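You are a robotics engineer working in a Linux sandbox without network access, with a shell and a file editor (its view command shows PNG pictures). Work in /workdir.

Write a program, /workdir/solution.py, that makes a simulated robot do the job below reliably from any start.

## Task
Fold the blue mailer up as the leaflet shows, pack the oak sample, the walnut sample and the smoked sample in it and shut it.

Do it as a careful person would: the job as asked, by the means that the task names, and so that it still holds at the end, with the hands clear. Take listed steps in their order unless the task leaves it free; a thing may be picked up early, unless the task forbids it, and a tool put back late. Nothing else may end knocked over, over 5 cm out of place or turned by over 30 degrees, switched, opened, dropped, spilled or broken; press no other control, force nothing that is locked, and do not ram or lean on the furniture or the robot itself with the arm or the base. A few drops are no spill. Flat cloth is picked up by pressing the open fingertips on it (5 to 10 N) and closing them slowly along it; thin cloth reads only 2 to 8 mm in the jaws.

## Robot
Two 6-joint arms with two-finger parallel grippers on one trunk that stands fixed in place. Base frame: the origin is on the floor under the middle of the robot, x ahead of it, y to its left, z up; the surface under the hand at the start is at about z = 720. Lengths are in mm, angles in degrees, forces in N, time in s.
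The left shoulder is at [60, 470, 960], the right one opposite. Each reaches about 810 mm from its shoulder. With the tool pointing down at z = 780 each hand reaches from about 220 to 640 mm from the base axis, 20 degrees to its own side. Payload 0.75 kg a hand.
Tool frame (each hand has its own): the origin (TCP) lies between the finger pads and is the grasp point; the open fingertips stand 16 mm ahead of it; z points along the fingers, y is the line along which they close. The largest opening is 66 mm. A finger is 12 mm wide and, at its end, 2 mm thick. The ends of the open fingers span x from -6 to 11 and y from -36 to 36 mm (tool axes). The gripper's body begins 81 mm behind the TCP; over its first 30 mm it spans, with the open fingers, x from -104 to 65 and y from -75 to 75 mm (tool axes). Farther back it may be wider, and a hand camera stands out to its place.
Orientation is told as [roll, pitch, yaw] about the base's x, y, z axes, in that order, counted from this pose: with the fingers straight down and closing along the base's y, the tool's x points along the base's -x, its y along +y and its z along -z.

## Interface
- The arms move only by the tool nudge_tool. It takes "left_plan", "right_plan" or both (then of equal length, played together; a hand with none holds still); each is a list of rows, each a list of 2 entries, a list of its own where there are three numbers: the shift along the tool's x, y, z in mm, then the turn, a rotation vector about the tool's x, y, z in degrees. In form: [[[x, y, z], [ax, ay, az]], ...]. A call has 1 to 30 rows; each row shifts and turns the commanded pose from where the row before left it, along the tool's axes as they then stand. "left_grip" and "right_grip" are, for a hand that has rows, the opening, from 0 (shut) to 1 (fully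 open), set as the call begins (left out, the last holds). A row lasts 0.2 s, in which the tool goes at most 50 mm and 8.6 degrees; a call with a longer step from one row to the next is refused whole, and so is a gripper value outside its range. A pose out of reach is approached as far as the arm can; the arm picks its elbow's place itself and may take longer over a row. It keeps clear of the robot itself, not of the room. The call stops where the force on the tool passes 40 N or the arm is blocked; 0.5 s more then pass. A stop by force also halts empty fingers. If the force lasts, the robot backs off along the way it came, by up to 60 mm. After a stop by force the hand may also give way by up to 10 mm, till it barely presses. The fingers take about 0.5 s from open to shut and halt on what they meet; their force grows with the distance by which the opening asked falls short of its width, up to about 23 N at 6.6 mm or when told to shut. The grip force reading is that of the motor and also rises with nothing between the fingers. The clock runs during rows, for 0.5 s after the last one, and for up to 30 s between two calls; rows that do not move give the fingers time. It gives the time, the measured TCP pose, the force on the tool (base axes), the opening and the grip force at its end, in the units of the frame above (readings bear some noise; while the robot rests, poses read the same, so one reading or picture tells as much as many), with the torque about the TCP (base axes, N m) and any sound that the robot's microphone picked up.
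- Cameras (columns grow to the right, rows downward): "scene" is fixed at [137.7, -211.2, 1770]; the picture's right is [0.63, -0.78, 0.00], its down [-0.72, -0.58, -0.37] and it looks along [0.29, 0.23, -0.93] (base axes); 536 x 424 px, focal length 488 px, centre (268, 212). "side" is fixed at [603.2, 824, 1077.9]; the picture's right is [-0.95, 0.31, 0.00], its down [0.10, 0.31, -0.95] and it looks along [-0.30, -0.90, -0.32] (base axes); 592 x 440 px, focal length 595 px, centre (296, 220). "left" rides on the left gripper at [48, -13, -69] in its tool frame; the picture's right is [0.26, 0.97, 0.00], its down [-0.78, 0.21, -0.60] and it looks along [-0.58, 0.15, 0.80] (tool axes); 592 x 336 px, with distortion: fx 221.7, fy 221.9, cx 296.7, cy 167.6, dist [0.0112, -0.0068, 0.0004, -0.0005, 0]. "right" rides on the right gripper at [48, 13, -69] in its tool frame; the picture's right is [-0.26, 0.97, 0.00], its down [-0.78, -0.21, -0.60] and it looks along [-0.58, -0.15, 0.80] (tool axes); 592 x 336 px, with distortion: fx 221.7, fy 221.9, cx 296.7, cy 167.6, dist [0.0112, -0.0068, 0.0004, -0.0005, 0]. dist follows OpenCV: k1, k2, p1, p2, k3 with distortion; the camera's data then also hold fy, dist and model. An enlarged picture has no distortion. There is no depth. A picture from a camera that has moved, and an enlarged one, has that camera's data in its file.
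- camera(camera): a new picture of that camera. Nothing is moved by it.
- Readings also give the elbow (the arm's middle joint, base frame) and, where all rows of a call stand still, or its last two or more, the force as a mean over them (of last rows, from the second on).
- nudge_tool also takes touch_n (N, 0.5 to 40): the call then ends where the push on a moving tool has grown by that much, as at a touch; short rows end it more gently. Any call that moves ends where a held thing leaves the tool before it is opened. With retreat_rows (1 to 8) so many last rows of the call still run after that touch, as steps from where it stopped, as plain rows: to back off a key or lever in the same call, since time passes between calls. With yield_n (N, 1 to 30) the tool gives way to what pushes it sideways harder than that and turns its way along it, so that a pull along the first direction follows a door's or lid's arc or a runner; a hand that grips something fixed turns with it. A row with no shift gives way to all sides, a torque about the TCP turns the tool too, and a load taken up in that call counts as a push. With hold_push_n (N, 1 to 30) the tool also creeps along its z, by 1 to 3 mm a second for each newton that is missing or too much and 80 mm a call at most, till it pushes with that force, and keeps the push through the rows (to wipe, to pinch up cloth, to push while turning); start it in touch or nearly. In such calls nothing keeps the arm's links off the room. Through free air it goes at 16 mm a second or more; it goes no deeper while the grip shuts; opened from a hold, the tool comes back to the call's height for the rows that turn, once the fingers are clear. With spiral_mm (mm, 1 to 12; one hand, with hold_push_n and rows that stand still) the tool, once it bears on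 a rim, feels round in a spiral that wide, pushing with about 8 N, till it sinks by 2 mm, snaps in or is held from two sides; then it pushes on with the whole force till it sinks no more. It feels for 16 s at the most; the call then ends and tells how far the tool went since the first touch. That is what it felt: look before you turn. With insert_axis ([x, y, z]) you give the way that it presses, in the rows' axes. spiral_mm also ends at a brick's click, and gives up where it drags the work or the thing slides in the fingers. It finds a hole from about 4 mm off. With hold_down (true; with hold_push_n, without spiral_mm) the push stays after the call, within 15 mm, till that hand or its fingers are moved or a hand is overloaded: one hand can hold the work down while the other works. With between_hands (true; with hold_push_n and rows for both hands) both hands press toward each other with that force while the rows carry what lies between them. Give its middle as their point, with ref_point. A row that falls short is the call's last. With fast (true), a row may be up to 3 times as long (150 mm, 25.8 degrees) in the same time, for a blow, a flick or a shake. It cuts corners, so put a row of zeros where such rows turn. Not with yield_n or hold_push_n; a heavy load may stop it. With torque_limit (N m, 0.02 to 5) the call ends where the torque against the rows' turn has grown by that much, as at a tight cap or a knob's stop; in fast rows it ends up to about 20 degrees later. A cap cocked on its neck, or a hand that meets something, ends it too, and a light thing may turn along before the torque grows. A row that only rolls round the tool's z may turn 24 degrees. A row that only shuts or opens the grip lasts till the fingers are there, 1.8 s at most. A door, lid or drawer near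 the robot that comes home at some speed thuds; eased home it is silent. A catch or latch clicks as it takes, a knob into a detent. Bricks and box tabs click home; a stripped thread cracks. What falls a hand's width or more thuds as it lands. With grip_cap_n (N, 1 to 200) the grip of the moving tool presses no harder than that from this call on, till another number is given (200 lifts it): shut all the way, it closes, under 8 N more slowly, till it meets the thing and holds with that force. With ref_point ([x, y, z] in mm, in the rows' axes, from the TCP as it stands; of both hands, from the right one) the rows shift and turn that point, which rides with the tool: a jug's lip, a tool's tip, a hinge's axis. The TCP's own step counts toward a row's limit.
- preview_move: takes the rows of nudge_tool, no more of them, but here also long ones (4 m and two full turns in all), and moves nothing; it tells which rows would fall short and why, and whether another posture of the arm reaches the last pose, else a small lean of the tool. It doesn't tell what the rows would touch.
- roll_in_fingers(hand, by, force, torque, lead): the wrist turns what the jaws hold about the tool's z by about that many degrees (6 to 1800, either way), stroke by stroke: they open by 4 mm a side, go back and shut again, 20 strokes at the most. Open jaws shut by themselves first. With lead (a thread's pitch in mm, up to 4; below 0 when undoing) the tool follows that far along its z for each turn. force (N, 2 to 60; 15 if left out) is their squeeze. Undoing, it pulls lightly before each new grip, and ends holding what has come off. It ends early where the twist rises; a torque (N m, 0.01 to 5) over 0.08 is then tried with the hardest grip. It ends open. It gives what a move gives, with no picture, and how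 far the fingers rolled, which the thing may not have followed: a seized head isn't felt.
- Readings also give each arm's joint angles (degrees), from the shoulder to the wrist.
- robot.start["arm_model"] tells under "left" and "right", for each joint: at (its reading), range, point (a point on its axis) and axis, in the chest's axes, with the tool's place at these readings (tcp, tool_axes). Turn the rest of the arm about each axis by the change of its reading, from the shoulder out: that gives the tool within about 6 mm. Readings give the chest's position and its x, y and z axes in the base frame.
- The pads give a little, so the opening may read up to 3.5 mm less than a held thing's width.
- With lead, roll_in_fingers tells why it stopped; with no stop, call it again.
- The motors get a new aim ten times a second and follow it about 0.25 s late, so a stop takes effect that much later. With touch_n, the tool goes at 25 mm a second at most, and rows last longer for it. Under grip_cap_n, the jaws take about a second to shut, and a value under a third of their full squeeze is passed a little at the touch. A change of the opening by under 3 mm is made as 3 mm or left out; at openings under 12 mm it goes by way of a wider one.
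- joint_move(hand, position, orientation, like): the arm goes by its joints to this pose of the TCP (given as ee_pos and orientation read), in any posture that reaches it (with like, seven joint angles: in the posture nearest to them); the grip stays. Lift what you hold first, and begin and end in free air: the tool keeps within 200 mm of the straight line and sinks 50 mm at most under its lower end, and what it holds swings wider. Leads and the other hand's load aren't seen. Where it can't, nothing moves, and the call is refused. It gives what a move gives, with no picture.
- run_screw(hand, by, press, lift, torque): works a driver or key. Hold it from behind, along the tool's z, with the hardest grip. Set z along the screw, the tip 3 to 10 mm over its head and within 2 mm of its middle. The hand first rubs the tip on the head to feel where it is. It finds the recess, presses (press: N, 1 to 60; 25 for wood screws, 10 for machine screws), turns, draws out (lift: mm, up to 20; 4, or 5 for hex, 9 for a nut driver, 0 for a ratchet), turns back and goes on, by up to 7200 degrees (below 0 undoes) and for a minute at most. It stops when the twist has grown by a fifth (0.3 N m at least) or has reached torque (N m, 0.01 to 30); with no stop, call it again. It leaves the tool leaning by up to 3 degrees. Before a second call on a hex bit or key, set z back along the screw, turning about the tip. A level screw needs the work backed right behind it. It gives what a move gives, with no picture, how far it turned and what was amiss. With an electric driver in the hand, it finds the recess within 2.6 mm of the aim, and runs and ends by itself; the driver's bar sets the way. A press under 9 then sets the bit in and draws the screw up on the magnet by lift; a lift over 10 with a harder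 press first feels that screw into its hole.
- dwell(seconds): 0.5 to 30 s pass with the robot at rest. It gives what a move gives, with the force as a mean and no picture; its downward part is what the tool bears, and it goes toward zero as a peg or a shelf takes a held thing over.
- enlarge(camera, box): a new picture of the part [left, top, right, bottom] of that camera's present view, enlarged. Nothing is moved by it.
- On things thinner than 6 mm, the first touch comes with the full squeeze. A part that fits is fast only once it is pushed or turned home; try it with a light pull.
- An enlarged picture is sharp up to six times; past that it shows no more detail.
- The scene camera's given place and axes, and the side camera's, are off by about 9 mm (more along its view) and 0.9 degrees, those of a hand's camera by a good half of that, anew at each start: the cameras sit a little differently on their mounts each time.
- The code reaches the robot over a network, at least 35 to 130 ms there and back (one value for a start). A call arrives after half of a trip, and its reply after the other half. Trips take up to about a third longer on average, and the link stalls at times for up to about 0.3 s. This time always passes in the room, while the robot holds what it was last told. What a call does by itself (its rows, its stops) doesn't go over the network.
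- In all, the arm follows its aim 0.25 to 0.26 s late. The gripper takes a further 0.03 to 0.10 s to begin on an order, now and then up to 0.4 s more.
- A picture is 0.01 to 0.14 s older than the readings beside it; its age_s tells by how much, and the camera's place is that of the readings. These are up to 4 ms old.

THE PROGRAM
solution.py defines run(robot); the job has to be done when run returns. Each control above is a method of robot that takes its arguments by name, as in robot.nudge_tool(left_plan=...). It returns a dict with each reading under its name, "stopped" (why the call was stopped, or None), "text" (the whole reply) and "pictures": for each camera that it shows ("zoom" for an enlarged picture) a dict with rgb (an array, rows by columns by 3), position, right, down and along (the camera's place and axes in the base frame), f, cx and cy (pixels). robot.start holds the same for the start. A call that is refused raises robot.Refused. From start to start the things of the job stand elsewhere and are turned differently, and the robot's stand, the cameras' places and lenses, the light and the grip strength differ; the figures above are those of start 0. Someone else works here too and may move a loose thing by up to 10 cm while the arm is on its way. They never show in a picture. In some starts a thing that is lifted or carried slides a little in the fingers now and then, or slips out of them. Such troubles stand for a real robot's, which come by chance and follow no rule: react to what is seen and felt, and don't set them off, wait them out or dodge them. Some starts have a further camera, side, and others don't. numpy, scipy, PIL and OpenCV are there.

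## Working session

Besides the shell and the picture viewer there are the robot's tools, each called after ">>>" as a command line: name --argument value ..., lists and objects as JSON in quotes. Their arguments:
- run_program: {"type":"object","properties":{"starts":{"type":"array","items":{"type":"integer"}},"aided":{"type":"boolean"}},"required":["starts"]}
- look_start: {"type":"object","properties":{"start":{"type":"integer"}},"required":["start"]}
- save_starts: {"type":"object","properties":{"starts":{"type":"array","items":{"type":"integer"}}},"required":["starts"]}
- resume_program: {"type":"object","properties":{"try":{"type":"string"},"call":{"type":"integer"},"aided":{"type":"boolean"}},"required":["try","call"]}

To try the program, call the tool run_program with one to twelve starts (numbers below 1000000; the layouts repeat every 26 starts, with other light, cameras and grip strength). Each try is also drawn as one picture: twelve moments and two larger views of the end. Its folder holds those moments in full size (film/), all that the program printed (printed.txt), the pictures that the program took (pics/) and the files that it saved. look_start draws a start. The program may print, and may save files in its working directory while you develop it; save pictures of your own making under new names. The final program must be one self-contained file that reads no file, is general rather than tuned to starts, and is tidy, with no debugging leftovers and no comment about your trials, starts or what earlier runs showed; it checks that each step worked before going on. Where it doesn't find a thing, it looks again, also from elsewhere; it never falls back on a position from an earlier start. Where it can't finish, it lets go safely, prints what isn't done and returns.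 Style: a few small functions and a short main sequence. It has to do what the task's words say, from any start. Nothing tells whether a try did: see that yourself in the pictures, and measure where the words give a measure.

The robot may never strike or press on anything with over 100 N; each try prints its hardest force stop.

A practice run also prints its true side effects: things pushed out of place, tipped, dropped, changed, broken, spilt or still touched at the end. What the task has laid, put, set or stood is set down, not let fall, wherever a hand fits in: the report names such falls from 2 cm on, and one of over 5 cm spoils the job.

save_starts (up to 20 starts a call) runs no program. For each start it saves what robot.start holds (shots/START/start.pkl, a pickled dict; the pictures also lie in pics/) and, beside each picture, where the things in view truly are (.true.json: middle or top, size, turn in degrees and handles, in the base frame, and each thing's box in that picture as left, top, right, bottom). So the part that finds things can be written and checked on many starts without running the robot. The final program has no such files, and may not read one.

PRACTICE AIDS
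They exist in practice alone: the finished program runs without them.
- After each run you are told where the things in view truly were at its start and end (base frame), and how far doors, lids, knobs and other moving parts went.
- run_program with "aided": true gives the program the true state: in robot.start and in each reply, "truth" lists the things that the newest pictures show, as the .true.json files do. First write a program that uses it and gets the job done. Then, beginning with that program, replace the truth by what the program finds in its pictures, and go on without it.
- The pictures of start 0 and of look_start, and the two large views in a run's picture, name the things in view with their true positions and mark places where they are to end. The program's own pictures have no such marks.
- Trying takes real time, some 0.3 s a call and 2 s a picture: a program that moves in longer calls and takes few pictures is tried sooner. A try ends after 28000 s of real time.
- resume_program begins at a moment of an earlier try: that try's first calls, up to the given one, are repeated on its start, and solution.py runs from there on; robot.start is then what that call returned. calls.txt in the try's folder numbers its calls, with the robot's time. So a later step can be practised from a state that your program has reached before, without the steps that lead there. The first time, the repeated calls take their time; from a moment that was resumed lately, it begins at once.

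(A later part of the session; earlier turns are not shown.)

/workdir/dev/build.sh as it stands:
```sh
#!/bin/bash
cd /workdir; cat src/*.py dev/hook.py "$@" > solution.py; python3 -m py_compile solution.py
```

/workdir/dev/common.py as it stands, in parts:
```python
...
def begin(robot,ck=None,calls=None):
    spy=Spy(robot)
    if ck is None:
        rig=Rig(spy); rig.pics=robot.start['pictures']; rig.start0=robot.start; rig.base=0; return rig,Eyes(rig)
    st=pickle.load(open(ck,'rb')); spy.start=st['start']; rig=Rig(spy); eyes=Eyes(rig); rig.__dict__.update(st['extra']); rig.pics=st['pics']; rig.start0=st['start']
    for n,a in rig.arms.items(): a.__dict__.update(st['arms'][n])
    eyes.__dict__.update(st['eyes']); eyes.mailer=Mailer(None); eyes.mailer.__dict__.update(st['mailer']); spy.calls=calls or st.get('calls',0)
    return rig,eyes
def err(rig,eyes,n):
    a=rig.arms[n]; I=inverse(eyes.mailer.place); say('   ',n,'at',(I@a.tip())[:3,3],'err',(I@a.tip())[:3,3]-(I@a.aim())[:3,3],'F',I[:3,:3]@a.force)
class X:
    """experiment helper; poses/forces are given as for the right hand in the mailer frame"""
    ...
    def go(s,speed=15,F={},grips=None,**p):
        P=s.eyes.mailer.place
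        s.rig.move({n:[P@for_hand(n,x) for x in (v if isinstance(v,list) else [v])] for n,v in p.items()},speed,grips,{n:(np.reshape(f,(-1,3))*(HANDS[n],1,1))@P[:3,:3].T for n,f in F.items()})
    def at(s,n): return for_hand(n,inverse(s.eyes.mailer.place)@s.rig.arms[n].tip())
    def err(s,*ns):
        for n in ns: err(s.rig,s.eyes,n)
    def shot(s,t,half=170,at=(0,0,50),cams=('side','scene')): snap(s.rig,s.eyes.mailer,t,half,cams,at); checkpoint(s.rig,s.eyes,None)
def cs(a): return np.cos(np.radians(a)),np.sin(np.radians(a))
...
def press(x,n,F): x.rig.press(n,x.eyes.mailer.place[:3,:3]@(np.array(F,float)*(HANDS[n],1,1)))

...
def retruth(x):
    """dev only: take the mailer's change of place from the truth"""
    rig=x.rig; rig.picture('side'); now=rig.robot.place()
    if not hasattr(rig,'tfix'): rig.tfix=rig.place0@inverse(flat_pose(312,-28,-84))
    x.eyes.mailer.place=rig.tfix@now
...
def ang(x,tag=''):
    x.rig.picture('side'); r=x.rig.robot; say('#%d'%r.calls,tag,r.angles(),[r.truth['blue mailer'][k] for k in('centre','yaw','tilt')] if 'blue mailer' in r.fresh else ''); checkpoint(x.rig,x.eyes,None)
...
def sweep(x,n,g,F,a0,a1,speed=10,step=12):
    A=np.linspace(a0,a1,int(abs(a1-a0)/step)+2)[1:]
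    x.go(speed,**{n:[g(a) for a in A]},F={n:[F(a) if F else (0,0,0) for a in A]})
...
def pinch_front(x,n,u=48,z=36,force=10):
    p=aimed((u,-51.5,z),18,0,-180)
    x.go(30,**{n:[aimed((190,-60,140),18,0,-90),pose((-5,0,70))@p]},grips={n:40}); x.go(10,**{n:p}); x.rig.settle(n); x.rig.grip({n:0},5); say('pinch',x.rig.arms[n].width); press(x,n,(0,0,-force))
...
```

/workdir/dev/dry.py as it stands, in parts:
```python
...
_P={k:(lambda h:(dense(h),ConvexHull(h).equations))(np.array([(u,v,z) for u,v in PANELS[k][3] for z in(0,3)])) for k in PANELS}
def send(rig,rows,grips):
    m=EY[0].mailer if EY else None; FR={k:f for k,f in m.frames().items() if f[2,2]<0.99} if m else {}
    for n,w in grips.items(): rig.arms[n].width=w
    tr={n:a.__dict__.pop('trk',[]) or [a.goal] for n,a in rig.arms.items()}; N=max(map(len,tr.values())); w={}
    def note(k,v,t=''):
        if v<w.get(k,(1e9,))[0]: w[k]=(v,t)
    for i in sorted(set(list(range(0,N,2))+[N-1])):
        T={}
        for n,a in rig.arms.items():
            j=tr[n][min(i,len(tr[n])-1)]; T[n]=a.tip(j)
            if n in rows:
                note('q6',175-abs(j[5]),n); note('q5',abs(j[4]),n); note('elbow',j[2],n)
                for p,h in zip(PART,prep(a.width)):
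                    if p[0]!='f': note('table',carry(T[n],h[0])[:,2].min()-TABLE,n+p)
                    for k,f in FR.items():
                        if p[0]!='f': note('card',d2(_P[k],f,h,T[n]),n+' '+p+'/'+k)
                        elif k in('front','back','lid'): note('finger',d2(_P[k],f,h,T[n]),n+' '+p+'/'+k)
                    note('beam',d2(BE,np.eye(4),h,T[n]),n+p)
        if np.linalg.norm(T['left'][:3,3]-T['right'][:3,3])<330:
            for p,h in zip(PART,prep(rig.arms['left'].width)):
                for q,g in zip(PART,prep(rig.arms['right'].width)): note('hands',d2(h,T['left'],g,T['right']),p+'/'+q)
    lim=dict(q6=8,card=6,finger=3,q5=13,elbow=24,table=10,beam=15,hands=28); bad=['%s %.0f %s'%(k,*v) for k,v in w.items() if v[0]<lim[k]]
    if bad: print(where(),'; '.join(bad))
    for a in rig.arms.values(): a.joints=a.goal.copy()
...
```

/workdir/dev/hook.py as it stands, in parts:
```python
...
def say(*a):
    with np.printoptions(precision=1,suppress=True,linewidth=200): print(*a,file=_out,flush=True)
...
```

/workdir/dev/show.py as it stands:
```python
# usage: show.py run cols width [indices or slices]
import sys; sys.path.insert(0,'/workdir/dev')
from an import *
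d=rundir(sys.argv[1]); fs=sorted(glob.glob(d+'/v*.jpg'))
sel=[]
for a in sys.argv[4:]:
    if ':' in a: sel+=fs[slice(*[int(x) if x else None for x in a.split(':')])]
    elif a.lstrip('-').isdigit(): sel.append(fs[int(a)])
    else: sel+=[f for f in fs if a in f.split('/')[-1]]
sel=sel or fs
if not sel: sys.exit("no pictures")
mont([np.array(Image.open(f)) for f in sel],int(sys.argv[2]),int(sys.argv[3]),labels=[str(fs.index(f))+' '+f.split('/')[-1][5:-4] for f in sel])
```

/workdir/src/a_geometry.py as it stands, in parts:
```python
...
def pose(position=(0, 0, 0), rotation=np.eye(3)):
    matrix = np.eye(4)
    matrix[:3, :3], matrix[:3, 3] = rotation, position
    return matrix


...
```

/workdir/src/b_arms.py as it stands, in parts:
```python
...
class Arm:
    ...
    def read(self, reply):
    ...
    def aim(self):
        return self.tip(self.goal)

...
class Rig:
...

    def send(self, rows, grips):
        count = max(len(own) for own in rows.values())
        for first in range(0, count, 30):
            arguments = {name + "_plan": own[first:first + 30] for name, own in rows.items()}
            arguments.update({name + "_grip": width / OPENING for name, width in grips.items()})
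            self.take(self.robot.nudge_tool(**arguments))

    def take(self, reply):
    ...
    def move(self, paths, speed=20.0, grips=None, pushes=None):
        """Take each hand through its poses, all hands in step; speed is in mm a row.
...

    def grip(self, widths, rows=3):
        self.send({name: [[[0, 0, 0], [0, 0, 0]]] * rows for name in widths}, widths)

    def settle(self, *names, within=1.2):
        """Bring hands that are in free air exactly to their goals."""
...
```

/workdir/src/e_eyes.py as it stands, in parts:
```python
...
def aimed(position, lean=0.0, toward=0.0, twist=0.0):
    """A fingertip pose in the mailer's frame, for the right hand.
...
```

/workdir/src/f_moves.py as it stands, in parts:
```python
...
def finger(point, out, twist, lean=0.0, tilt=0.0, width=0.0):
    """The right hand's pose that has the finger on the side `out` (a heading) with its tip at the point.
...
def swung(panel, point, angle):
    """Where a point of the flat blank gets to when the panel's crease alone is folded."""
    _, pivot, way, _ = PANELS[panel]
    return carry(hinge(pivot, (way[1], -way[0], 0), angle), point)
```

View /workdir/dev/a.png

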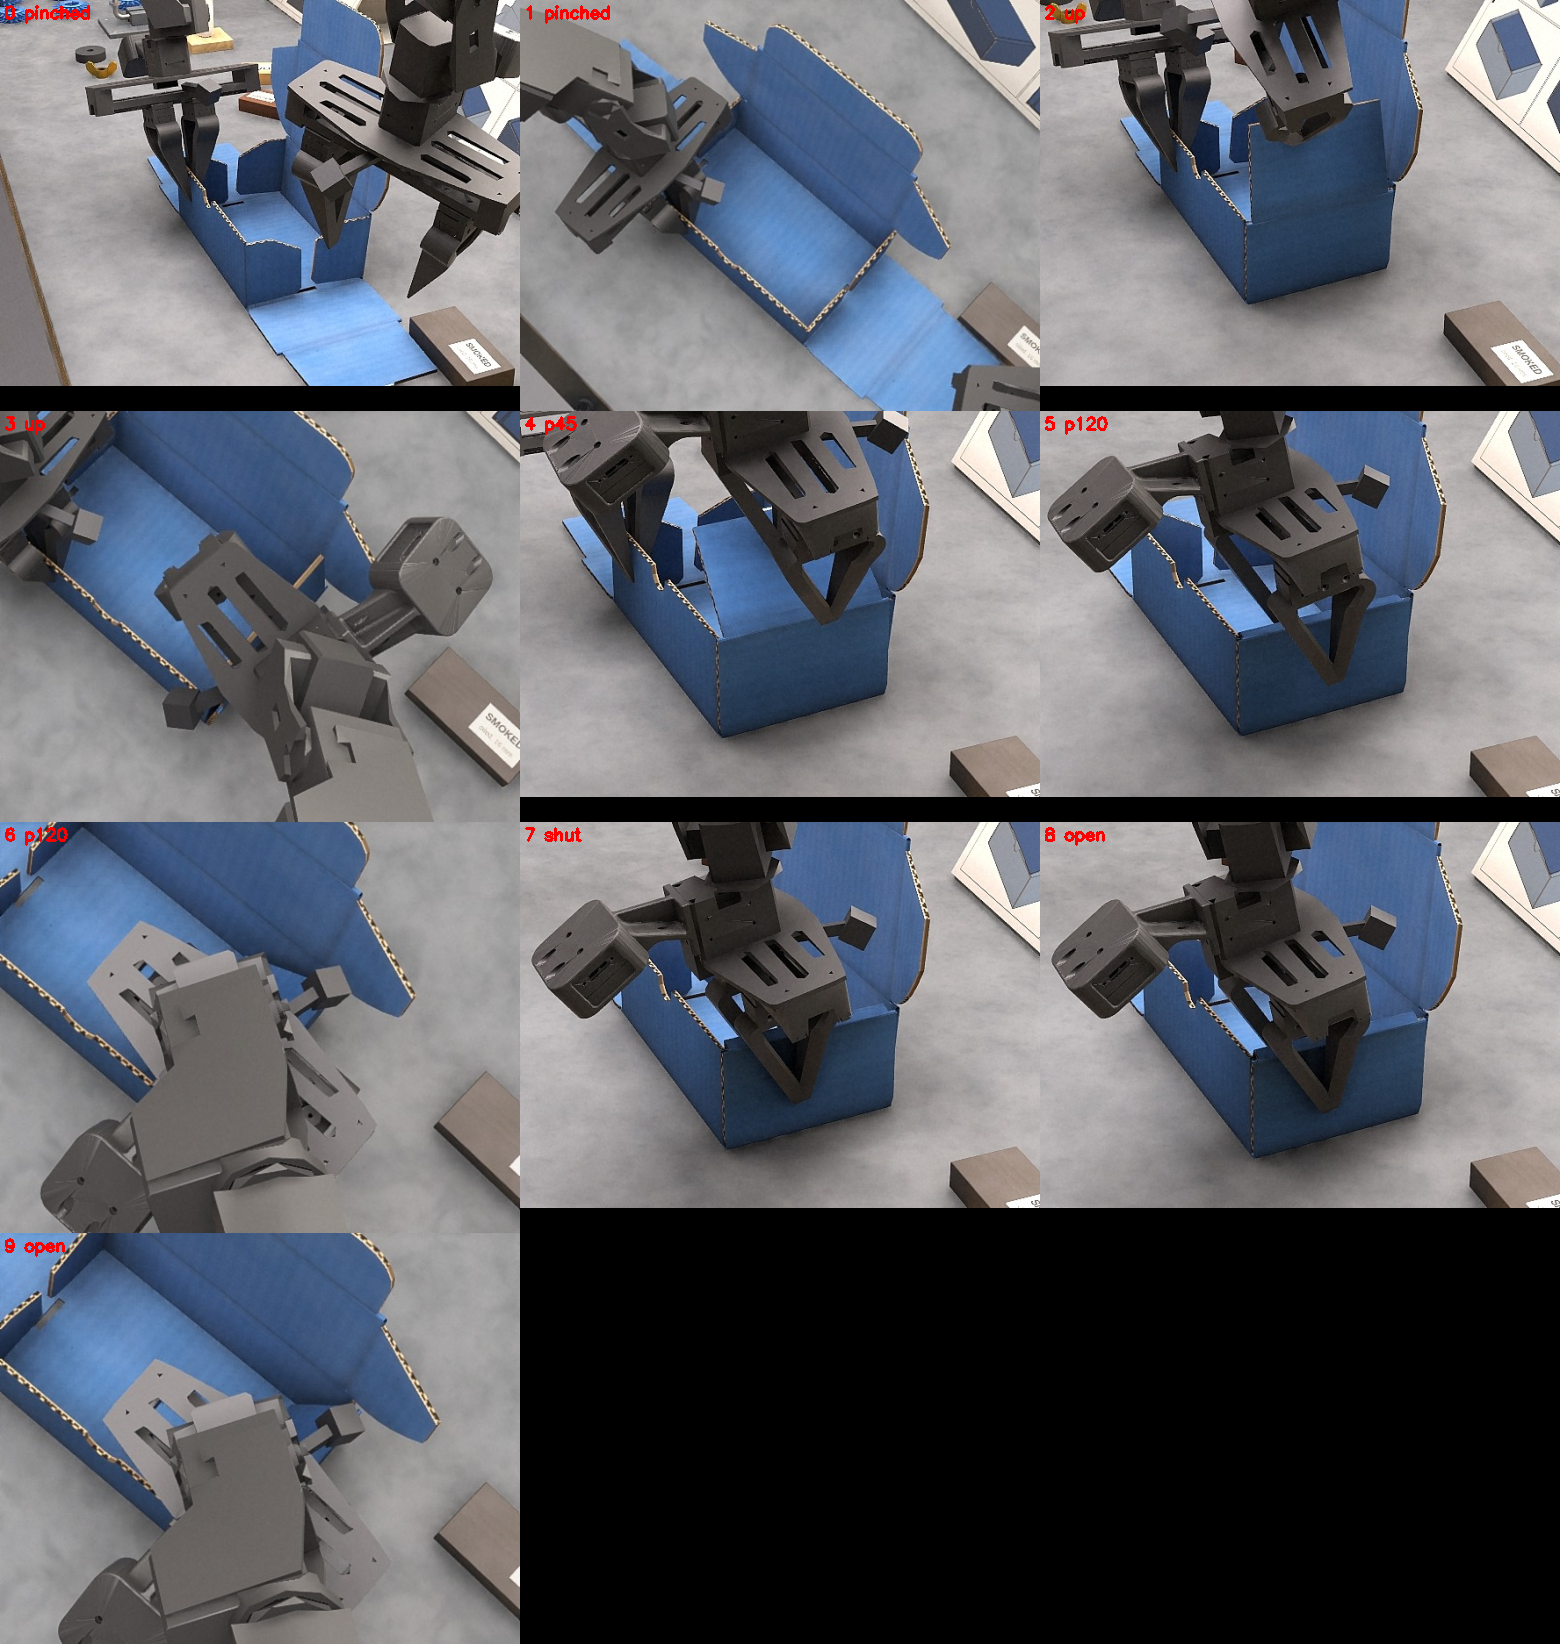

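```bash
cd /workdir; python3 - <<'EOF'
s=open('src/b_arms.py').read()
s=s.replace('''    def send(self, rows, grips):''','''    def send(self, rows, grips, **options):''').replace("self.take(self.robot.nudge_tool(**arguments))","self.take(self.robot.nudge_tool(**arguments, **options))")
s=s.replace('''    def grip(self, widths, rows=3):
        self.send({name: [[[0, 0, 0], [0, 0, 0]]] * rows for name in widths}, widths)''','''    def grip(self, widths, rows=3, **options):
        self.send({name: [[[0, 0, 0], [0, 0, 0]]] * rows for name in widths}, widths, **options)''')
open('src/b_arms.py','w').write(s)
s=open('dev/dry.py').read().replace("def send(rig,rows,grips):","def send(rig,rows,grips,**o):"); open('dev/dry.py','w').write(s)
EOF
cat > dev/e19.py <<'EOF'
@safe
def run(robot):
    rig,eyes=begin(robot,'/workdir/runs/031_start25/ck_307.pkl'); x=X(rig,eyes); n='right'
    g=lambda u,z,lean,w: finger((u,-6,z),180,90,-lean,-12,w)
    rig.grip({n:0},4,grip_cap_n=7); say('width',rig.arms[n].width); ang(x,'cap')
    for z,f in((24,10),(21,14),(17,14),(13,14)):
        x.go(1,right=g(85,z,0,0),F={n:(0,0,-f)}); x.err(n); ang(x,'down%d'%z)
    press(x,n,(0,0,0)); rig.grip({n:30},4,grip_cap_n=200); x.shot('open',110,(70,0,60))
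EOF
dev/build.sh dev/common.py dev/e19.py
```

```text
(no output)
```

>>> resume_program --try "031_start25" --call 307 --aided true

```text
start 25: the program ran to its end; ended at 487 s after 14 calls; force stops 0; side effects: none; picture: runs/032_start25/film.png
truly, at the start (base frame, mm): blue mailer middle [312.0, -28.0, 721.0], turned -84.0 degrees; oak sample middle [549.0, 376.0, 728.0], turned 162.0 degrees; blue mailer inside top [316.0, -27.0, 723.0], turned -84.0 degrees; walnut sample middle [514.0, 273.0, 728.0], turned 127.0 degrees; smoked sample middle [447.0, -216.0, 728.0], turned -90.0 degrees; blue mailer right outer wall middle [324.0, -146.0, 721.0], turned to -0.0 degrees (shut 90.0, open 0.0); blue mailer back wall middle [393.0, -19.0, 721.0], turned to -0.0 degrees (shut 90.0, open 0.0); blue mailer right back ear middle [403.0, -126.0, 721.0], turned to 0.0 degrees (shut 90.0, open 0.0); blue mailer right wall top middle [327.0, -180.0, 721.0], turned to -0.0 degrees (shut 90.0, open 0.0); blue mailer front wall middle [230.0, -36.0, 721.0], turned to 0.0 degrees (shut 90.0, open 0.0); blue mailer right front ear middle [242.0, -143.0, 721.0], turned to -0.0 degrees (shut 90.0, open 0.0); blue mailer right inner wall middle [330.0, -212.0, 721.0], turned to -0.0 degrees (shut 90.0, open 0.0); blue mailer lid middle [473.0, -11.0, 721.0], turned to -0.0 degrees (shut 90.0, open 0.0); blue mailer right lid wing middle [483.0, -110.0, 721.0], turned to 0.0 degrees (shut 90.0, open 0.0); blue mailer left inner wall middle [293.0, 157.0, 721.0], turned to -0.0 degrees (shut 90.0, open 0.0); blue mailer left back ear middle [381.0, 87.0, 721.0], turned to 0.0 degrees (shut 90.0, open 0.0)
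truly, at the end (base frame, mm): blue mailer middle [402.0, -8.0, 721.0], turned -87.0 degrees; oak sample middle [549.0, 376.0, 728.0], turned 162.0 degrees; blue mailer inside top [406.0, -8.0, 723.0], turned -87.0 degrees; walnut sample middle [514.0, 273.0, 728.0], turned 127.0 degrees; smoked sample middle [471.0, -215.0, 728.0], turned -91.0 degrees; blue mailer right outer wall middle [406.0, -96.0, 752.0], turned to 89.6 degrees (shut 90.0, open 0.0); blue mailer right inner wall middle [406.0, -89.0, 754.0], turned to 97.2 degrees (shut 90.0, open 0.0); blue mailer right wall top middle [406.0, -93.0, 783.0], turned to 82.1 degrees (shut 90.0, open 0.0); blue mailer front wall middle [350.0, -10.0, 752.0], turned to 90.3 degrees (shut 90.0, open 0.0); blue mailer back wall middle [454.0, -5.0, 752.0], turned to 88.5 degrees (shut 90.0, open 0.0); blue mailer right lid wing middle [454.0, -104.0, 833.0], turned to 15.8 degrees (shut 90.0, open 0.0); blue mailer lid middle [456.0, -5.0, 832.0], turned to 0.3 degrees (shut 90.0, open 0.0); blue mailer left lid wing middle [450.0, 94.0, 832.0], turned to 1.3 degrees (shut 90.0, open 0.0); blue mailer left inner wall middle [392.0, 178.0, 722.0], turned to 0.2 degrees (shut 90.0, open 0.0); blue mailer left front ear middle [369.0, 76.0, 750.0], turned to 89.7 degrees (shut 90.0, open 0.0); blue mailer left wall top middle [394.0, 145.0, 722.0], turned to -0.2 degrees (shut 90.0, open 0.0)
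truly, parts that move: blue mailer right outer wall turns from 90 (shut) to 0 (open) degrees: -0 at the start, -0.3 to 90.5 on the way, 89.6 at the end; blue mailer back wall turns from 90 (shut) to 0 (open) degrees: -0 at the start, -0 to 88.5 on the way, 88.5 at the end; blue mailer right back ear turns from 90 (shut) to 0 (open) degrees: 0 at the start, 0 to 90.4 on the way, 89.4 at the end; blue mailer right wall top turns from 90 (shut) to 0 (open) degrees: -0 at the start, -0.8 to 96.4 on the way, 82.1 at the end; blue mailer front wall turns from 90 (shut) to 0 (open) degrees: 0 at the start, 0 to 90.4 on the way, 90.3 at the end; blue mailer right front ear turns from 90 (shut) to 0 (open) degrees: -0 at the start, -0 to 90.7 on the way, 89.4 at the end; blue mailer right inner wall turns from 90 (shut) to 0 (open) degrees: -0 at the start, -0 to 110.5 on the way, 97.2 at the end; blue mailer lid turns from 90 (shut) to 0 (open) degrees: -0 at the start, -0 to 7.7 on the way, 0.3 at the end
```

```bash
cd /workdir; cat runs/032_start25/log.txt
```

```text
width 8.8
#309 cap bw=85.1 fw=90.3 llw=1.3 lid=0.5 rbe=89.5 rfe=89.5 riw=110.2 rlw=15.8 row=90.0 rwt=69.8 [[401.0, -6.0, 722.0], -87.0, 0]
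    right at [87.  -3.  21.3] err [ 2.  -2.9 -4. ] F [-4.   4.5  4.6]
#311 down24 bw=85.1 fw=90.3 llw=1.3 lid=0.5 rbe=89.5 rfe=89.5 riw=109.5 rlw=15.8 row=90.0 rwt=70.5 [[400.0, -7.0, 722.0], -87.0, 0]
   #312 heard: click
    right at [91.4 -8.4  5.8] err [  6.4  -8.3 -16.4] F [-5.   3.8  8.6]
#313 down21 bw=87.9 fw=90.3 llw=1.3 lid=0.4 rbe=89.5 rfe=89.5 riw=97.8 rlw=15.8 row=90.0 rwt=82.7 [[398.0, -11.0, 721.0], -88.0, 0]
    right at [91.8 -9.1  4.6] err [  6.8  -9.  -13.7] F [ 3.6 -3.3 14.2]
#315 down17 bw=88.3 fw=90.3 llw=1.3 lid=0.3 rbe=89.5 rfe=89.5 riw=97.7 rlw=15.8 row=90.0 rwt=82.7 [[398.0, -12.0, 721.0], -88.0, 0]
    right at [91.6 -8.8  4.4] err [ 6.6 -8.7 -9.8] F [ 7.2 -7.5 21.1]
#317 down13 bw=88.4 fw=90.3 llw=1.3 lid=0.3 rbe=89.5 rfe=89.5 riw=97.7 rlw=15.8 row=90.0 rwt=82.7 [[398.0, -12.0, 721.0], -88.0, 0]
#321 open bw=88.5 fw=90.3 llw=1.3 lid=0.3 rbe=89.4 rfe=89.4 riw=97.2 rlw=15.8 row=89.6 rwt=82.1 box [[402.0, -8.0, 721.0], -87.0, 0]
```

```bash
cd /workdir
cat >> dev/common.py <<'EOF'
def other(n): return 'left' if n=='right' else 'right'
def raise2(x,n,v=-12):
    rig=x.rig; o=other(n); P=np.array((215,v,0.)); held=rig.arms[o].aim()
    g=lambda a,d=0: finger(swung('right outer',P+(d-8-min(a,60)/5,0,1.5),a),0,90,8+a/12,0,66)
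    press(x,o,(0,0,0)); rig.move({o:pose((0,0,12))@held},4); ang(x,'lifted')
    x.go(30,**{n:[aimed((240,-20,130),5,0,0),pose((0,0,70))@g(0,22),pose((0,0,8))@g(0,22)]},grips={n:66}); rig.settle(n)
    x.go(4,**{n:[pose((0,0,1))@g(0,22),pose((0,0,1))@g(0)]}); x.err(n); x.shot('under',130,(130,0,30),('scene',))
    rig.move({o:held},4); press(x,o,(0,0,-10))
    sweep(x,n,g,lambda a:(-1.5*cs(a)[1],0,1.2*cs(a)[0]),0,92); ang(x,'up')
    sweep(x,n,g,None,92,42); x.go(20,**{n:pose((30,0,20))@g(42)}); ang(x,'rel')
def roll3(x,n,v=-6,tilt=-12,L=12,tw=90):
    rig=x.rig; o=other(n)
    g=lambda u,z,lean,w: finger((u,v,z),180,tw,-lean,tilt,w)
    x.go(25,**{n:[pose((0,0,50))@x.at(n),g(205,150,5,60),g(205,75,L,60)]},grips={n:60})
    arc=lambda p,d=38: (85-d*cs(p)[1]+4*cs(p)[0],63+d*cs(p)[0]+4*cs(p)[1])
    x.go(8,**{n:[g(*p,L,60) for p in((165,82),(140,95),(110,105),(94,103))]},F={n:(-1,0,0)})
    x.go(6,**{n:[g(*arc(p),L,60) for p in(15,30,45,60,75)]},F={n:(-1.5,0,-2)}); ang(x,'p75')
    press(x,o,(0,0,0)); rig.grip({o:30},3); x.go(20,**{o:[pose((5,0,60))@x.at(o),pose((150,0,110))@x.at(o)]})
    x.go(4,**{n:[g(*arc(90),L,60),g(43,48,8,60),g(42,35,0,60)]},F={n:(0,0,-2)}); ang(x,'p120')
    for w in(46,34,22):
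        x.go(4,**{n:g(91-w,33,0,w)},F={n:(0,0,0)},grips={n:w})
    ang(x,'w22'); rig.grip({n:22},1,grip_cap_n=7)
    x.go(2,**{n:g(85,33,0,0)},grips={n:0}); rig.grip({n:0},5); say('width',rig.arms[n].width); ang(x,'shut')
    x.go(1.5,**{n:g(85,12,0,0)},F={n:(0,0,-3)}); x.err(n); ang(x,'slid')
    press(x,n,(0,0,0)); rig.grip({n:24},3,grip_cap_n=200); x.go(10,**{n:g(73,85,0,24)}); x.shot('open',110,(0,0,60))
EOF
cat > dev/e20.py <<'EOF'
@safe
def run(robot):
    rig,eyes=begin(robot,'/workdir/runs/032_start25/ck_321.pkl'); x=X(rig,eyes); n='right'
    x.go(10,right=pose((0,0,90))@x.at(n)); x.go(30,right=aimed((190,-40,140),10,0,0)); retruth(x)
    pinch_front(x,'right',44); retruth(x)
    raise2(x,'left'); retruth(x)
    roll3(x,'left'); retruth(x)
    x.go(10,left=aimed((83,-6,80),12,-90,90),grips={'left':0}); rig.settle('left')
    x.go(3,left=aimed((83,-6,65),12,-90,90)); press(x,'left',(0,0,-15)); ang(x,'pressed'); press(x,'left',(0,0,0)); x.go(10,left=aimed((83,-6,100),12,-90,90)); ang(x,'off')
EOF
dev/build.sh dev/common.py dev/e20.py; python3 dev/dry.py
```

```text
L873[pinch_front(x,'right',44); retruth(x)] finger -2 right f+/front
L873[pinch_front(x,'right',44); retruth(x)] finger -2 right f+/front
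L874[raise2(x,'left'); retruth(x)] finger -2 right f+/front
L874[raise2(x,'left'); retruth(x)] finger -2 right f+/front
L874[raise2(x,'left'); retruth(x)] finger -2 right f+/front
L874[raise2(x,'left'); retruth(x)] finger -2 right f+/front
L874[raise2(x,'left'); retruth(x)] hands 25 f+/cam
L875[roll3(x,'left'); retruth(x)] finger -2 right f+/front
dry done
```

>>> resume_program --try "032_start25" --call 321 --aided true

```text
start 25: the program ran to its end; ended at 585 s after 65 calls; force stops 0; side effects: post box left side is still touched; post box left inner is still touched; picture: runs/033_start25/film.png
truly, at the start (base frame, mm): blue mailer middle [312.0, -28.0, 721.0], turned -84.0 degrees; oak sample middle [549.0, 376.0, 728.0], turned 162.0 degrees; blue mailer inside top [316.0, -27.0, 723.0], turned -84.0 degrees; walnut sample middle [514.0, 273.0, 728.0], turned 127.0 degrees; smoked sample middle [447.0, -216.0, 728.0], turned -90.0 degrees; blue mailer right outer wall middle [324.0, -146.0, 721.0], turned to -0.0 degrees (shut 90.0, open 0.0); blue mailer back wall middle [393.0, -19.0, 721.0], turned to -0.0 degrees (shut 90.0, open 0.0); blue mailer right back ear middle [403.0, -126.0, 721.0], turned to 0.0 degrees (shut 90.0, open 0.0); blue mailer right wall top middle [327.0, -180.0, 721.0], turned to -0.0 degrees (shut 90.0, open 0.0); blue mailer front wall middle [230.0, -36.0, 721.0], turned to 0.0 degrees (shut 90.0, open 0.0); blue mailer right front ear middle [242.0, -143.0, 721.0], turned to -0.0 degrees (shut 90.0, open 0.0); blue mailer right inner wall middle [330.0, -212.0, 721.0], turned to -0.0 degrees (shut 90.0, open 0.0); blue mailer lid middle [473.0, -11.0, 721.0], turned to -0.0 degrees (shut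 90.0, open 0.0); blue mailer right lid wing middle [483.0, -110.0, 721.0], turned to 0.0 degrees (shut 90.0, open 0.0); blue mailer left inner wall middle [293.0, 157.0, 721.0], turned to -0.0 degrees (shut 90.0, open 0.0); blue mailer left back ear middle [381.0, 87.0, 721.0], turned to 0.0 degrees (shut 90.0, open 0.0)
truly, at the end (base frame, mm): blue mailer middle [382.0, 1.0, 795.0], turned -89.0 degrees; oak sample middle [549.0, 376.0, 728.0], turned 162.0 degrees; blue mailer inside top [386.0, 1.0, 796.0], turned -89.0 degrees; walnut sample middle [514.0, 273.0, 728.0], turned 127.0 degrees; smoked sample middle [471.0, -215.0, 728.0], turned -91.0 degrees; blue mailer left inner wall middle [387.0, 83.0, 829.0], turned to 108.2 degrees (shut 90.0, open 0.0); blue mailer left outer wall middle [386.0, 89.0, 826.0], turned to 89.9 degrees (shut 90.0, open 0.0); blue mailer left front ear middle [358.0, 86.0, 829.0], turned to 89.5 degrees (shut 90.0, open 0.0); blue mailer left wall top middle [391.0, 86.0, 857.0], turned to 71.9 degrees (shut 90.0, open 0.0); blue mailer front wall middle [336.0, 0.0, 833.0], turned to 90.9 degrees (shut 90.0, open 0.0); blue mailer left lid wing middle [451.0, 100.0, 897.0], turned to 1.2 degrees (shut 90.0, open 0.0); blue mailer back wall middle [438.0, 1.0, 818.0], turned to 88.9 degrees (shut 90.0, open 0.0); blue mailer lid middle [452.0, 1.0, 897.0], turned to 0.2 degrees (shut 90.0, open 0.0); blue mailer right wall top middle [392.0, -85.0, 855.0], turned to 82.1 degrees (shut 90.0, open 0.0); blue mailer right outer wall middle [388.0, -88.0, 825.0], turned to 89.6 degrees (shut 90.0, open 0.0); blue mailer right inner wall middle [388.0, -81.0, 827.0], turned to 97.2 degrees (shut 90.0, open 0.0)
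truly, parts that move: blue mailer right outer wall turns from 90 (shut) to 0 (open) degrees: -0 at the start, -0 to 90 on the way, 89.6 at the end; blue mailer back wall turns from 90 (shut) to 0 (open) degrees: -0 at the start, -0 to 88.9 on the way, 88.9 at the end; blue mailer right back ear turns from 90 (shut) to 0 (open) degrees: 0 at the start, 0 to 0 on the way, 0 at the end; blue mailer right wall top turns from 90 (shut) to 0 (open) degrees: -0 at the start, -0 to 82.7 on the way, 82.1 at the end; blue mailer front wall turns from 90 (shut) to 0 (open) degrees: 0 at the start, 0 to 91 on the way, 90.9 at the end; blue mailer right front ear turns from 90 (shut) to 0 (open) degrees: -0 at the start, -0 to -0 on the way, -0 at the end; blue mailer right inner wall turns from 90 (shut) to 0 (open) degrees: -0 at the start, -0 to 110.5 on the way, 97.2 at the end; blue mailer lid turns from 90 (shut) to 0 (open) degrees: -0 at the start, -0 to 0.5 on the way, 0.2 at the end
```

```bash
cd /workdir; cat runs/033_start25/log.txt; python3 dev/show.py 033 3 520
```

```text
pinch 1.8
#337 lifted bw=88.6 fw=90.3 lbe=88.0 lfe=89.7 llw=1.3 lid=0.3 riw=97.2 rlw=15.8 row=89.6 rwt=82.1 [[395.0, -16.0, 728.0], -88.0, 1]
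    left at [-181.   -10.3    5.8] err [-6.7  1.7 -1.3] F [-9.3 -3.9  2.5]
#342 under bw=88.6 fw=90.2 lbe=88.0 lfe=89.7 liw=0.5 low=-2.2 lwt=0.5 riw=97.2 rlw=15.8 row=89.6 rwt=82.1 box [[400.0, -16.0, 732.0], -88.0, 1]
#346 up fw=90.9 lfe=89.7 liw=12.8 llw=1.2 low=62.1 lwt=47.0 lid=0.3 riw=97.2 row=89.6 rwt=82.1 [[403.0, -15.0, 722.0], -87.0, 0]
#349 rel bw=88.6 fw=90.9 lfe=89.7 liw=2.8 llw=1.2 low=27.8 lwt=22.5 riw=97.2 rlw=15.8 row=89.6 rwt=82.1 [[403.0, -15.0, 722.0], -87.0, 0]
#354 p75 fw=91.0 lbe=88.9 lfe=89.7 liw=12.2 llw=1.2 low=84.9 lwt=71.4 lid=0.3 riw=97.2 row=89.6 rwt=82.1 [[403.0, -15.0, 721.0], -87.0, 0]
#359 p120 bw=88.7 fw=91.0 lbe=89.2 lfe=89.8 liw=48.2 llw=1.2 low=87.1 lwt=85.2 lid=0.3 riw=97.2 rlw=15.8 [[403.0, -14.0, 721.0], -88.0, 0]
#363 w22 bw=88.8 fw=90.9 lbe=89.4 lfe=89.4 liw=62.5 llw=1.2 low=89.1 lwt=98.0 lid=0.3 rlw=15.8 rwt=82.1 [[403.0, -15.0, 721.0], -88.0, 0]
width 20.0
#367 shut bw=88.8 fw=90.9 lbe=89.4 lfe=89.4 liw=63.4 llw=1.2 low=89.1 lwt=97.6 lid=0.3 rlw=15.8 rwt=82.1 [[402.0, -10.0, 721.0], -89.0, 0]
    left at [-83.4   3.8  20.6] err [1.7 4.  7.4] F [-1.8 -1.  13.8]
#369 slid bw=88.8 fw=90.9 lbe=89.4 lfe=89.4 liw=63.5 llw=1.2 low=89.1 lwt=97.6 lid=0.3 riw=97.2 rlw=15.8 [[403.0, -10.0, 721.0], -88.0, 0]
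   #372 stopped in row 7 (left hand): the held thing left the tool; the commanded pose is now the measured one
#375 open bw=88.9 fw=90.9 lbe=89.4 lfe=89.4 liw=68.5 llw=1.2 low=89.1 lwt=93.9 rlw=15.8 rwt=82.1 box [[394.0, 0.0, 762.0], -90.0, 20]
#383 pressed bw=88.9 fw=90.9 lbe=89.5 lfe=89.5 liw=107.9 llw=1.2 low=90.0 lwt=72.3 riw=97.2 rlw=15.8 [[373.0, 11.0, 734.0], -89.0, 11]
#386 off bw=88.9 fw=90.9 lbe=89.5 lfe=89.5 liw=108.2 llw=1.2 low=89.9 lwt=71.9 row=89.6 rwt=82.1 [[382.0, 1.0, 795.0], -89.0, 9]
```

View /workdir/dev/a.png

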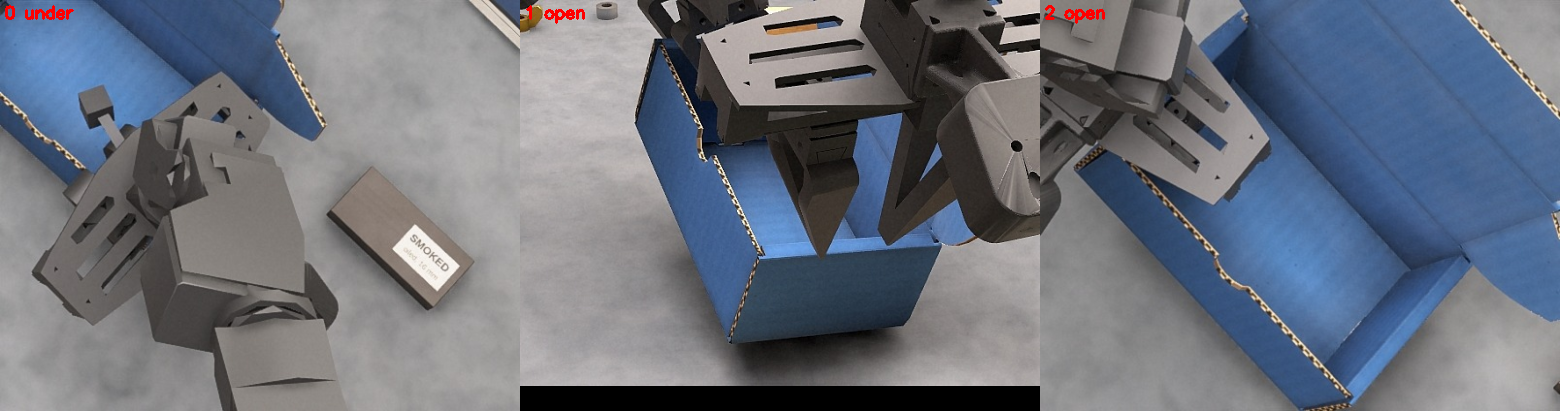

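```bash
cd /workdir; python3 - <<'EOF'
s=open('dev/common.py').read()
i=s.index('def raise2'); j=s.index('def roll3')
s=s[:i]+'''def raise2(x,n,v=-12,L=35):
    rig=x.rig; o=other(n); P=np.array((215,v,0.)); held=rig.arms[o].aim()
    def g(a,d=0):
        lean=np.interp(a,(0,90),(L,25)); h=np.interp(a,(0,30,70),(9,10,20))
        return finger(swung('right outer',P,a)+(d-h*cs(lean)[1],0,-h*cs(lean)[0]),0,-90,lean,0,66)
    press(x,o,(0,0,0)); rig.move({o:pose((0,0,16))@held},4); ang(x,'lifted')
    x.go(30,**{n:[aimed((240,-20,130),25,0,-60),pose((0,0,70))@g(5,18),pose((0,0,8))@g(5,18)]},grips={n:66}); rig.settle(n)
    x.go(4,**{n:[g(5,18),g(5,-2)]}); x.err(n); ang(x,'under')
    x.go(4,**{n:g(9,-2)},F={n:(-1,0,1)}); ang(x,'9')
    rig.move({o:held},4); press(x,o,(0,0,-10)); ang(x,'down')
    F=lambda a:(-1.5,0,1.2*cs(a)[0])
    sweep(x,n,lambda a:g(a,-2),F,9,45); ang(x,'45'); sweep(x,n,lambda a:g(a,-2),F,45,90); ang(x,'up')
    sweep(x,n,g,None,90,42); x.go(20,**{n:[pose((30,0,20))@g(42),aimed((240,-20,150),5,0,0)]}); ang(x,'rel')
'''+s[j:]
s=s.replace('''    ang(x,'w22'); rig.grip({n:22},1,grip_cap_n=7)
    x.go(2,**{n:g(85,33,0,0)},grips={n:0}); rig.grip({n:0},5); say('width',rig.arms[n].width); ang(x,'shut')
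''','''    ang(x,'w22')
    x.go(2,**{n:g(85,33,0,0)},grips={n:0}); rig.grip({n:0},3); say('width',rig.arms[n].width); ang(x,'shut')
    rig.grip({n:0},4,grip_cap_n=7); say('width',rig.arms[n].width)
''').replace("rig.grip({n:24},3,grip_cap_n=200); x.go(10,**{n:g(73,85,0,24)})","rig.grip({n:40},3,grip_cap_n=200); x.go(10,**{n:g(62,85,0,40)})").replace("[pose((0,0,50))@x.at(n),g(205,150,5,60),","[g(205,150,5,60),")
open('dev/common.py','w').write(s)
EOF
dev/build.sh dev/common.py dev/e20.py; python3 dev/dry.py | grep -v "f+/front$"
```

```text
L879[raise2(x,'left'); retruth(x)] hands 27 f-/cam
dry done
```

>>> resume_program --try "032_start25" --call 321 --aided true

```text
start 25: the program ran to its end; ended at 592 s after 71 calls; force stops 0; side effects: post box left side is still touched; post box left inner is still touched; picture: runs/034_start25/film.png
truly, at the start (base frame, mm): blue mailer middle [312.0, -28.0, 721.0], turned -84.0 degrees; oak sample middle [549.0, 376.0, 728.0], turned 162.0 degrees; blue mailer inside top [316.0, -27.0, 723.0], turned -84.0 degrees; walnut sample middle [514.0, 273.0, 728.0], turned 127.0 degrees; smoked sample middle [447.0, -216.0, 728.0], turned -90.0 degrees; blue mailer right outer wall middle [324.0, -146.0, 721.0], turned to -0.0 degrees (shut 90.0, open 0.0); blue mailer back wall middle [393.0, -19.0, 721.0], turned to -0.0 degrees (shut 90.0, open 0.0); blue mailer right back ear middle [403.0, -126.0, 721.0], turned to 0.0 degrees (shut 90.0, open 0.0); blue mailer right wall top middle [327.0, -180.0, 721.0], turned to -0.0 degrees (shut 90.0, open 0.0); blue mailer front wall middle [230.0, -36.0, 721.0], turned to 0.0 degrees (shut 90.0, open 0.0); blue mailer right front ear middle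 [242.0, -143.0, 721.0], turned to -0.0 degrees (shut 90.0, open 0.0); blue mailer right inner wall middle [330.0, -212.0, 721.0], turned to -0.0 degrees (shut 90.0, open 0.0); blue mailer lid middle [473.0, -11.0, 721.0], turned to -0.0 degrees (shut 90.0, open 0.0); blue mailer right lid wing middle [483.0, -110.0, 721.0], turned to 0.0 degrees (shut 90.0, open 0.0); blue mailer left inner wall middle [293.0, 157.0, 721.0], turned to -0.0 degrees (shut 90.0, open 0.0); blue mailer left back ear middle [381.0, 87.0, 721.0], turned to 0.0 degrees (shut 90.0, open 0.0)
truly, at the end (base frame, mm): blue mailer middle [395.0, 17.0, 790.0], turned -88.0 degrees; oak sample middle [549.0, 376.0, 728.0], turned 162.0 degrees; blue mailer inside top [399.0, 17.0, 792.0], turned -88.0 degrees; walnut sample middle [514.0, 273.0, 728.0], turned 127.0 degrees; smoked sample middle [471.0, -215.0, 728.0], turned -91.0 degrees; blue mailer left inner wall middle [391.0, 98.0, 824.0], turned to 107.1 degrees (shut 90.0, open 0.0); blue mailer left outer wall middle [391.0, 105.0, 822.0], turned to 89.9 degrees (shut 90.0, open 0.0); blue mailer left front ear middle [362.0, 101.0, 819.0], turned to 89.5 degrees (shut 90.0, open 0.0); blue mailer left wall top middle [390.0, 101.0, 853.0], turned to 73.1 degrees (shut 90.0, open 0.0); blue mailer left lid wing middle [441.0, 116.0, 904.0], turned to 1.2 degrees (shut 90.0, open 0.0); blue mailer front wall middle [342.0, 15.0, 818.0], turned to 90.2 degrees (shut 90.0, open 0.0); blue mailer back wall middle [446.0, 18.0, 823.0], turned to 88.8 degrees (shut 90.0, open 0.0); blue mailer lid middle [444.0, 17.0, 903.0], turned to 0.2 degrees (shut 90.0, open 0.0); blue mailer right wall top middle [395.0, -69.0, 851.0], turned to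 82.1 degrees (shut 90.0, open 0.0); blue mailer right lid wing middle [441.0, -82.0, 902.0], turned to 15.8 degrees (shut 90.0, open 0.0); blue mailer right outer wall middle [396.0, -72.0, 820.0], turned to 89.6 degrees (shut 90.0, open 0.0)
truly, parts that move: blue mailer right outer wall turns from 90 (shut) to 0 (open) degrees: -0 at the start, -0 to 89.6 on the way, 89.6 at the end; blue mailer back wall turns from 90 (shut) to 0 (open) degrees: -0 at the start, -0 to 88.8 on the way, 88.8 at the end; blue mailer right back ear turns from 90 (shut) to 0 (open) degrees: 0 at the start, 0 to 0 on the way, 0 at the end; blue mailer right wall top turns from 90 (shut) to 0 (open) degrees: -0 at the start, -0 to 82.1 on the way, 82.1 at the end; blue mailer front wall turns from 90 (shut) to 0 (open) degrees: 0 at the start, 0 to 90.4 on the way, 90.2 at the end; blue mailer right front ear turns from 90 (shut) to 0 (open) degrees: -0 at the start, -0 to -0 on the way, -0 at the end; blue mailer right inner wall turns from 90 (shut) to 0 (open) degrees: -0 at the start, -0 to 97.2 on the way, 97.2 at the end; blue mailer lid turns from 90 (shut) to 0 (open) degrees: -0 at the start, -0 to 0.3 on the way, 0.2 at the end
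```

```bash
cd /workdir; cat runs/034_start25/log.txt; python3 dev/show.py 034 3 520
```

```text
pinch 1.8
#337 lifted bw=88.6 fw=90.2 lbe=88.0 lfe=89.7 llw=1.3 lid=0.3 riw=97.2 rlw=15.8 row=89.6 rwt=82.1 [[394.0, -12.0, 732.0], -87.0, 1]
    left at [-181.9  -12.8   22.1] err [-1.6 -0.8 -0. ] F [-4.4 -5.5  3.8]
#343 under bw=88.6 fw=90.2 lbe=88.0 lfe=89.7 low=0.5 riw=97.2 rlw=15.8 row=89.6 rwt=82.1 [[397.0, -10.0, 737.0], -87.0, 1]
#345 9 bw=88.6 fw=90.2 lbe=88.0 lfe=89.7 liw=1.5 low=3.7 lwt=1.8 riw=97.2 rlw=15.8 row=89.6 rwt=82.1 [[398.0, -10.0, 737.0], -88.0, 1]
#348 down bw=88.6 fw=90.4 lbe=88.0 lfe=89.7 liw=3.9 llw=1.3 low=8.4 lwt=4.5 riw=97.2 row=89.6 rwt=82.1 [[398.0, -9.0, 722.0], -87.0, 0]
#350 45 bw=88.6 fw=90.3 lbe=88.0 lfe=89.7 liw=8.2 llw=1.3 low=38.4 lwt=9.1 riw=97.2 row=89.6 rwt=82.1 [[398.0, -9.0, 722.0], -87.0, 0]
#352 up fw=90.3 lfe=90.0 liw=6.3 llw=1.3 low=90.4 lwt=7.7 lid=0.3 riw=97.2 row=89.6 rwt=82.1 [[398.0, -9.0, 722.0], -87.0, 0]
#355 rel bw=88.6 fw=90.3 lbe=88.6 lfe=90.0 liw=1.4 lwt=1.4 lid=0.3 riw=97.2 rlw=15.8 row=89.6 rwt=82.1 [[398.0, -9.0, 722.0], -87.0, 0]
#360 p75 fw=90.2 lbe=90.0 lfe=90.1 liw=15.9 llw=1.2 low=90.4 lwt=61.6 riw=97.2 row=89.6 rwt=82.1 [[401.0, -12.0, 721.0], -89.0, 0]
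#365 p120 bw=88.7 fw=90.3 lbe=90.0 lfe=90.1 liw=31.6 llw=1.2 low=90.4 lwt=99.5 rlw=15.8 rwt=82.1 [[401.0, -13.0, 721.0], -89.0, 0]
   #368 stopped in row 2 (left hand): the held thing left the tool; the commanded pose is now the measured one
#370 w22 bw=88.7 fw=90.3 lbe=89.8 lfe=90.0 liw=58.2 llw=1.2 low=90.3 lwt=99.0 riw=97.2 rlw=15.8 [[401.0, -8.0, 721.0], -88.0, 0]
width 17.2
#373 shut bw=88.7 fw=90.3 lbe=89.4 lfe=89.4 liw=72.9 llw=1.2 low=89.0 lwt=90.8 rlw=15.8 rwt=82.1 [[401.0, -9.0, 723.0], -88.0, 1]
width 18.0
    left at [-81.9   2.5  23.1] err [3.1 2.7 9.9] F [-3.  -3.6 14.3]
#376 slid bw=88.7 fw=90.3 lbe=89.4 lfe=89.4 liw=73.1 llw=1.2 low=89.0 lwt=90.6 riw=97.2 rlw=15.8 [[402.0, -7.0, 721.0], -88.0, 0]
#381 open bw=88.8 fw=90.3 lbe=89.2 lfe=89.3 liw=59.5 llw=1.2 low=87.2 lwt=81.2 riw=97.2 rlw=15.8 box [[396.0, 16.0, 754.0], -89.0, 22]
#389 pressed bw=88.8 fw=90.2 lbe=89.5 lfe=89.5 liw=107.7 llw=1.2 low=89.9 lwt=72.4 riw=97.2 rlw=15.8 [[383.0, 30.0, 728.0], -88.0, 3]
#392 off bw=88.8 fw=90.2 lbe=89.5 lfe=89.5 liw=107.1 llw=1.2 low=89.9 lwt=73.1 rlw=15.8 rwt=82.1 [[395.0, 17.0, 790.0], -88.0, 2]
```

```bash
cd /workdir
cat >> dev/common.py <<'EOF'
def squeeze(x,n,v=-6,tilt=-12,z=14):
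    rig=x.rig; g=lambda u,z,lean,w: finger((u,v,z),180,90,-lean,tilt,w)
    x.go(4,**{n:g(36,z,0,60)},F={n:(0,0,0)}); ang(x,'deep')
    for w in(46,34,22):
        x.go(4,**{n:g(91-w,z,0,w)},grips={n:w}); ang(x,'w%d'%w)
    x.go(2,**{n:g(85,z,0,0)},grips={n:0}); rig.grip({n:0},3); say('width',rig.arms[n].width); x.err(n); ang(x,'shut')
    rig.grip({n:0},4,grip_cap_n=7); say('width',rig.arms[n].width)
    x.go(1,**{n:g(85,4,0,0)},F={n:(0,0,-8)}); x.err(n); ang(x,'slid')
    press(x,n,(0,0,0)); rig.grip({n:62},4,grip_cap_n=200); x.go(10,**{n:[g(40,z,0,62),g(40,85,0,62)]}); x.shot('open',110,(0,0,60))
EOF
cat > dev/e21.py <<'EOF'
@safe
def run(robot):
    rig,eyes=begin(robot,'/workdir/runs/034_start25/ck_365.pkl'); x=X(rig,eyes); n='left'
    squeeze(x,n); retruth(x)
    x.go(10,left=aimed((83,-6,80),12,-90,90),grips={'left':0}); rig.settle('left')
    x.go(3,left=aimed((83,-6,65),12,-90,90)); press(x,'left',(0,0,-15)); ang(x,'pressed'); press(x,'left',(0,0,0)); x.go(10,left=aimed((83,-6,100),12,-90,90)); ang(x,'off')
    x.go(30,left=aimed((220,-20,150),5,0,0)); x.shot('tray')
EOF
dev/build.sh dev/common.py dev/e21.py; python3 dev/dry.py | grep -v "f+/front$"
```

```text
dry done
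```

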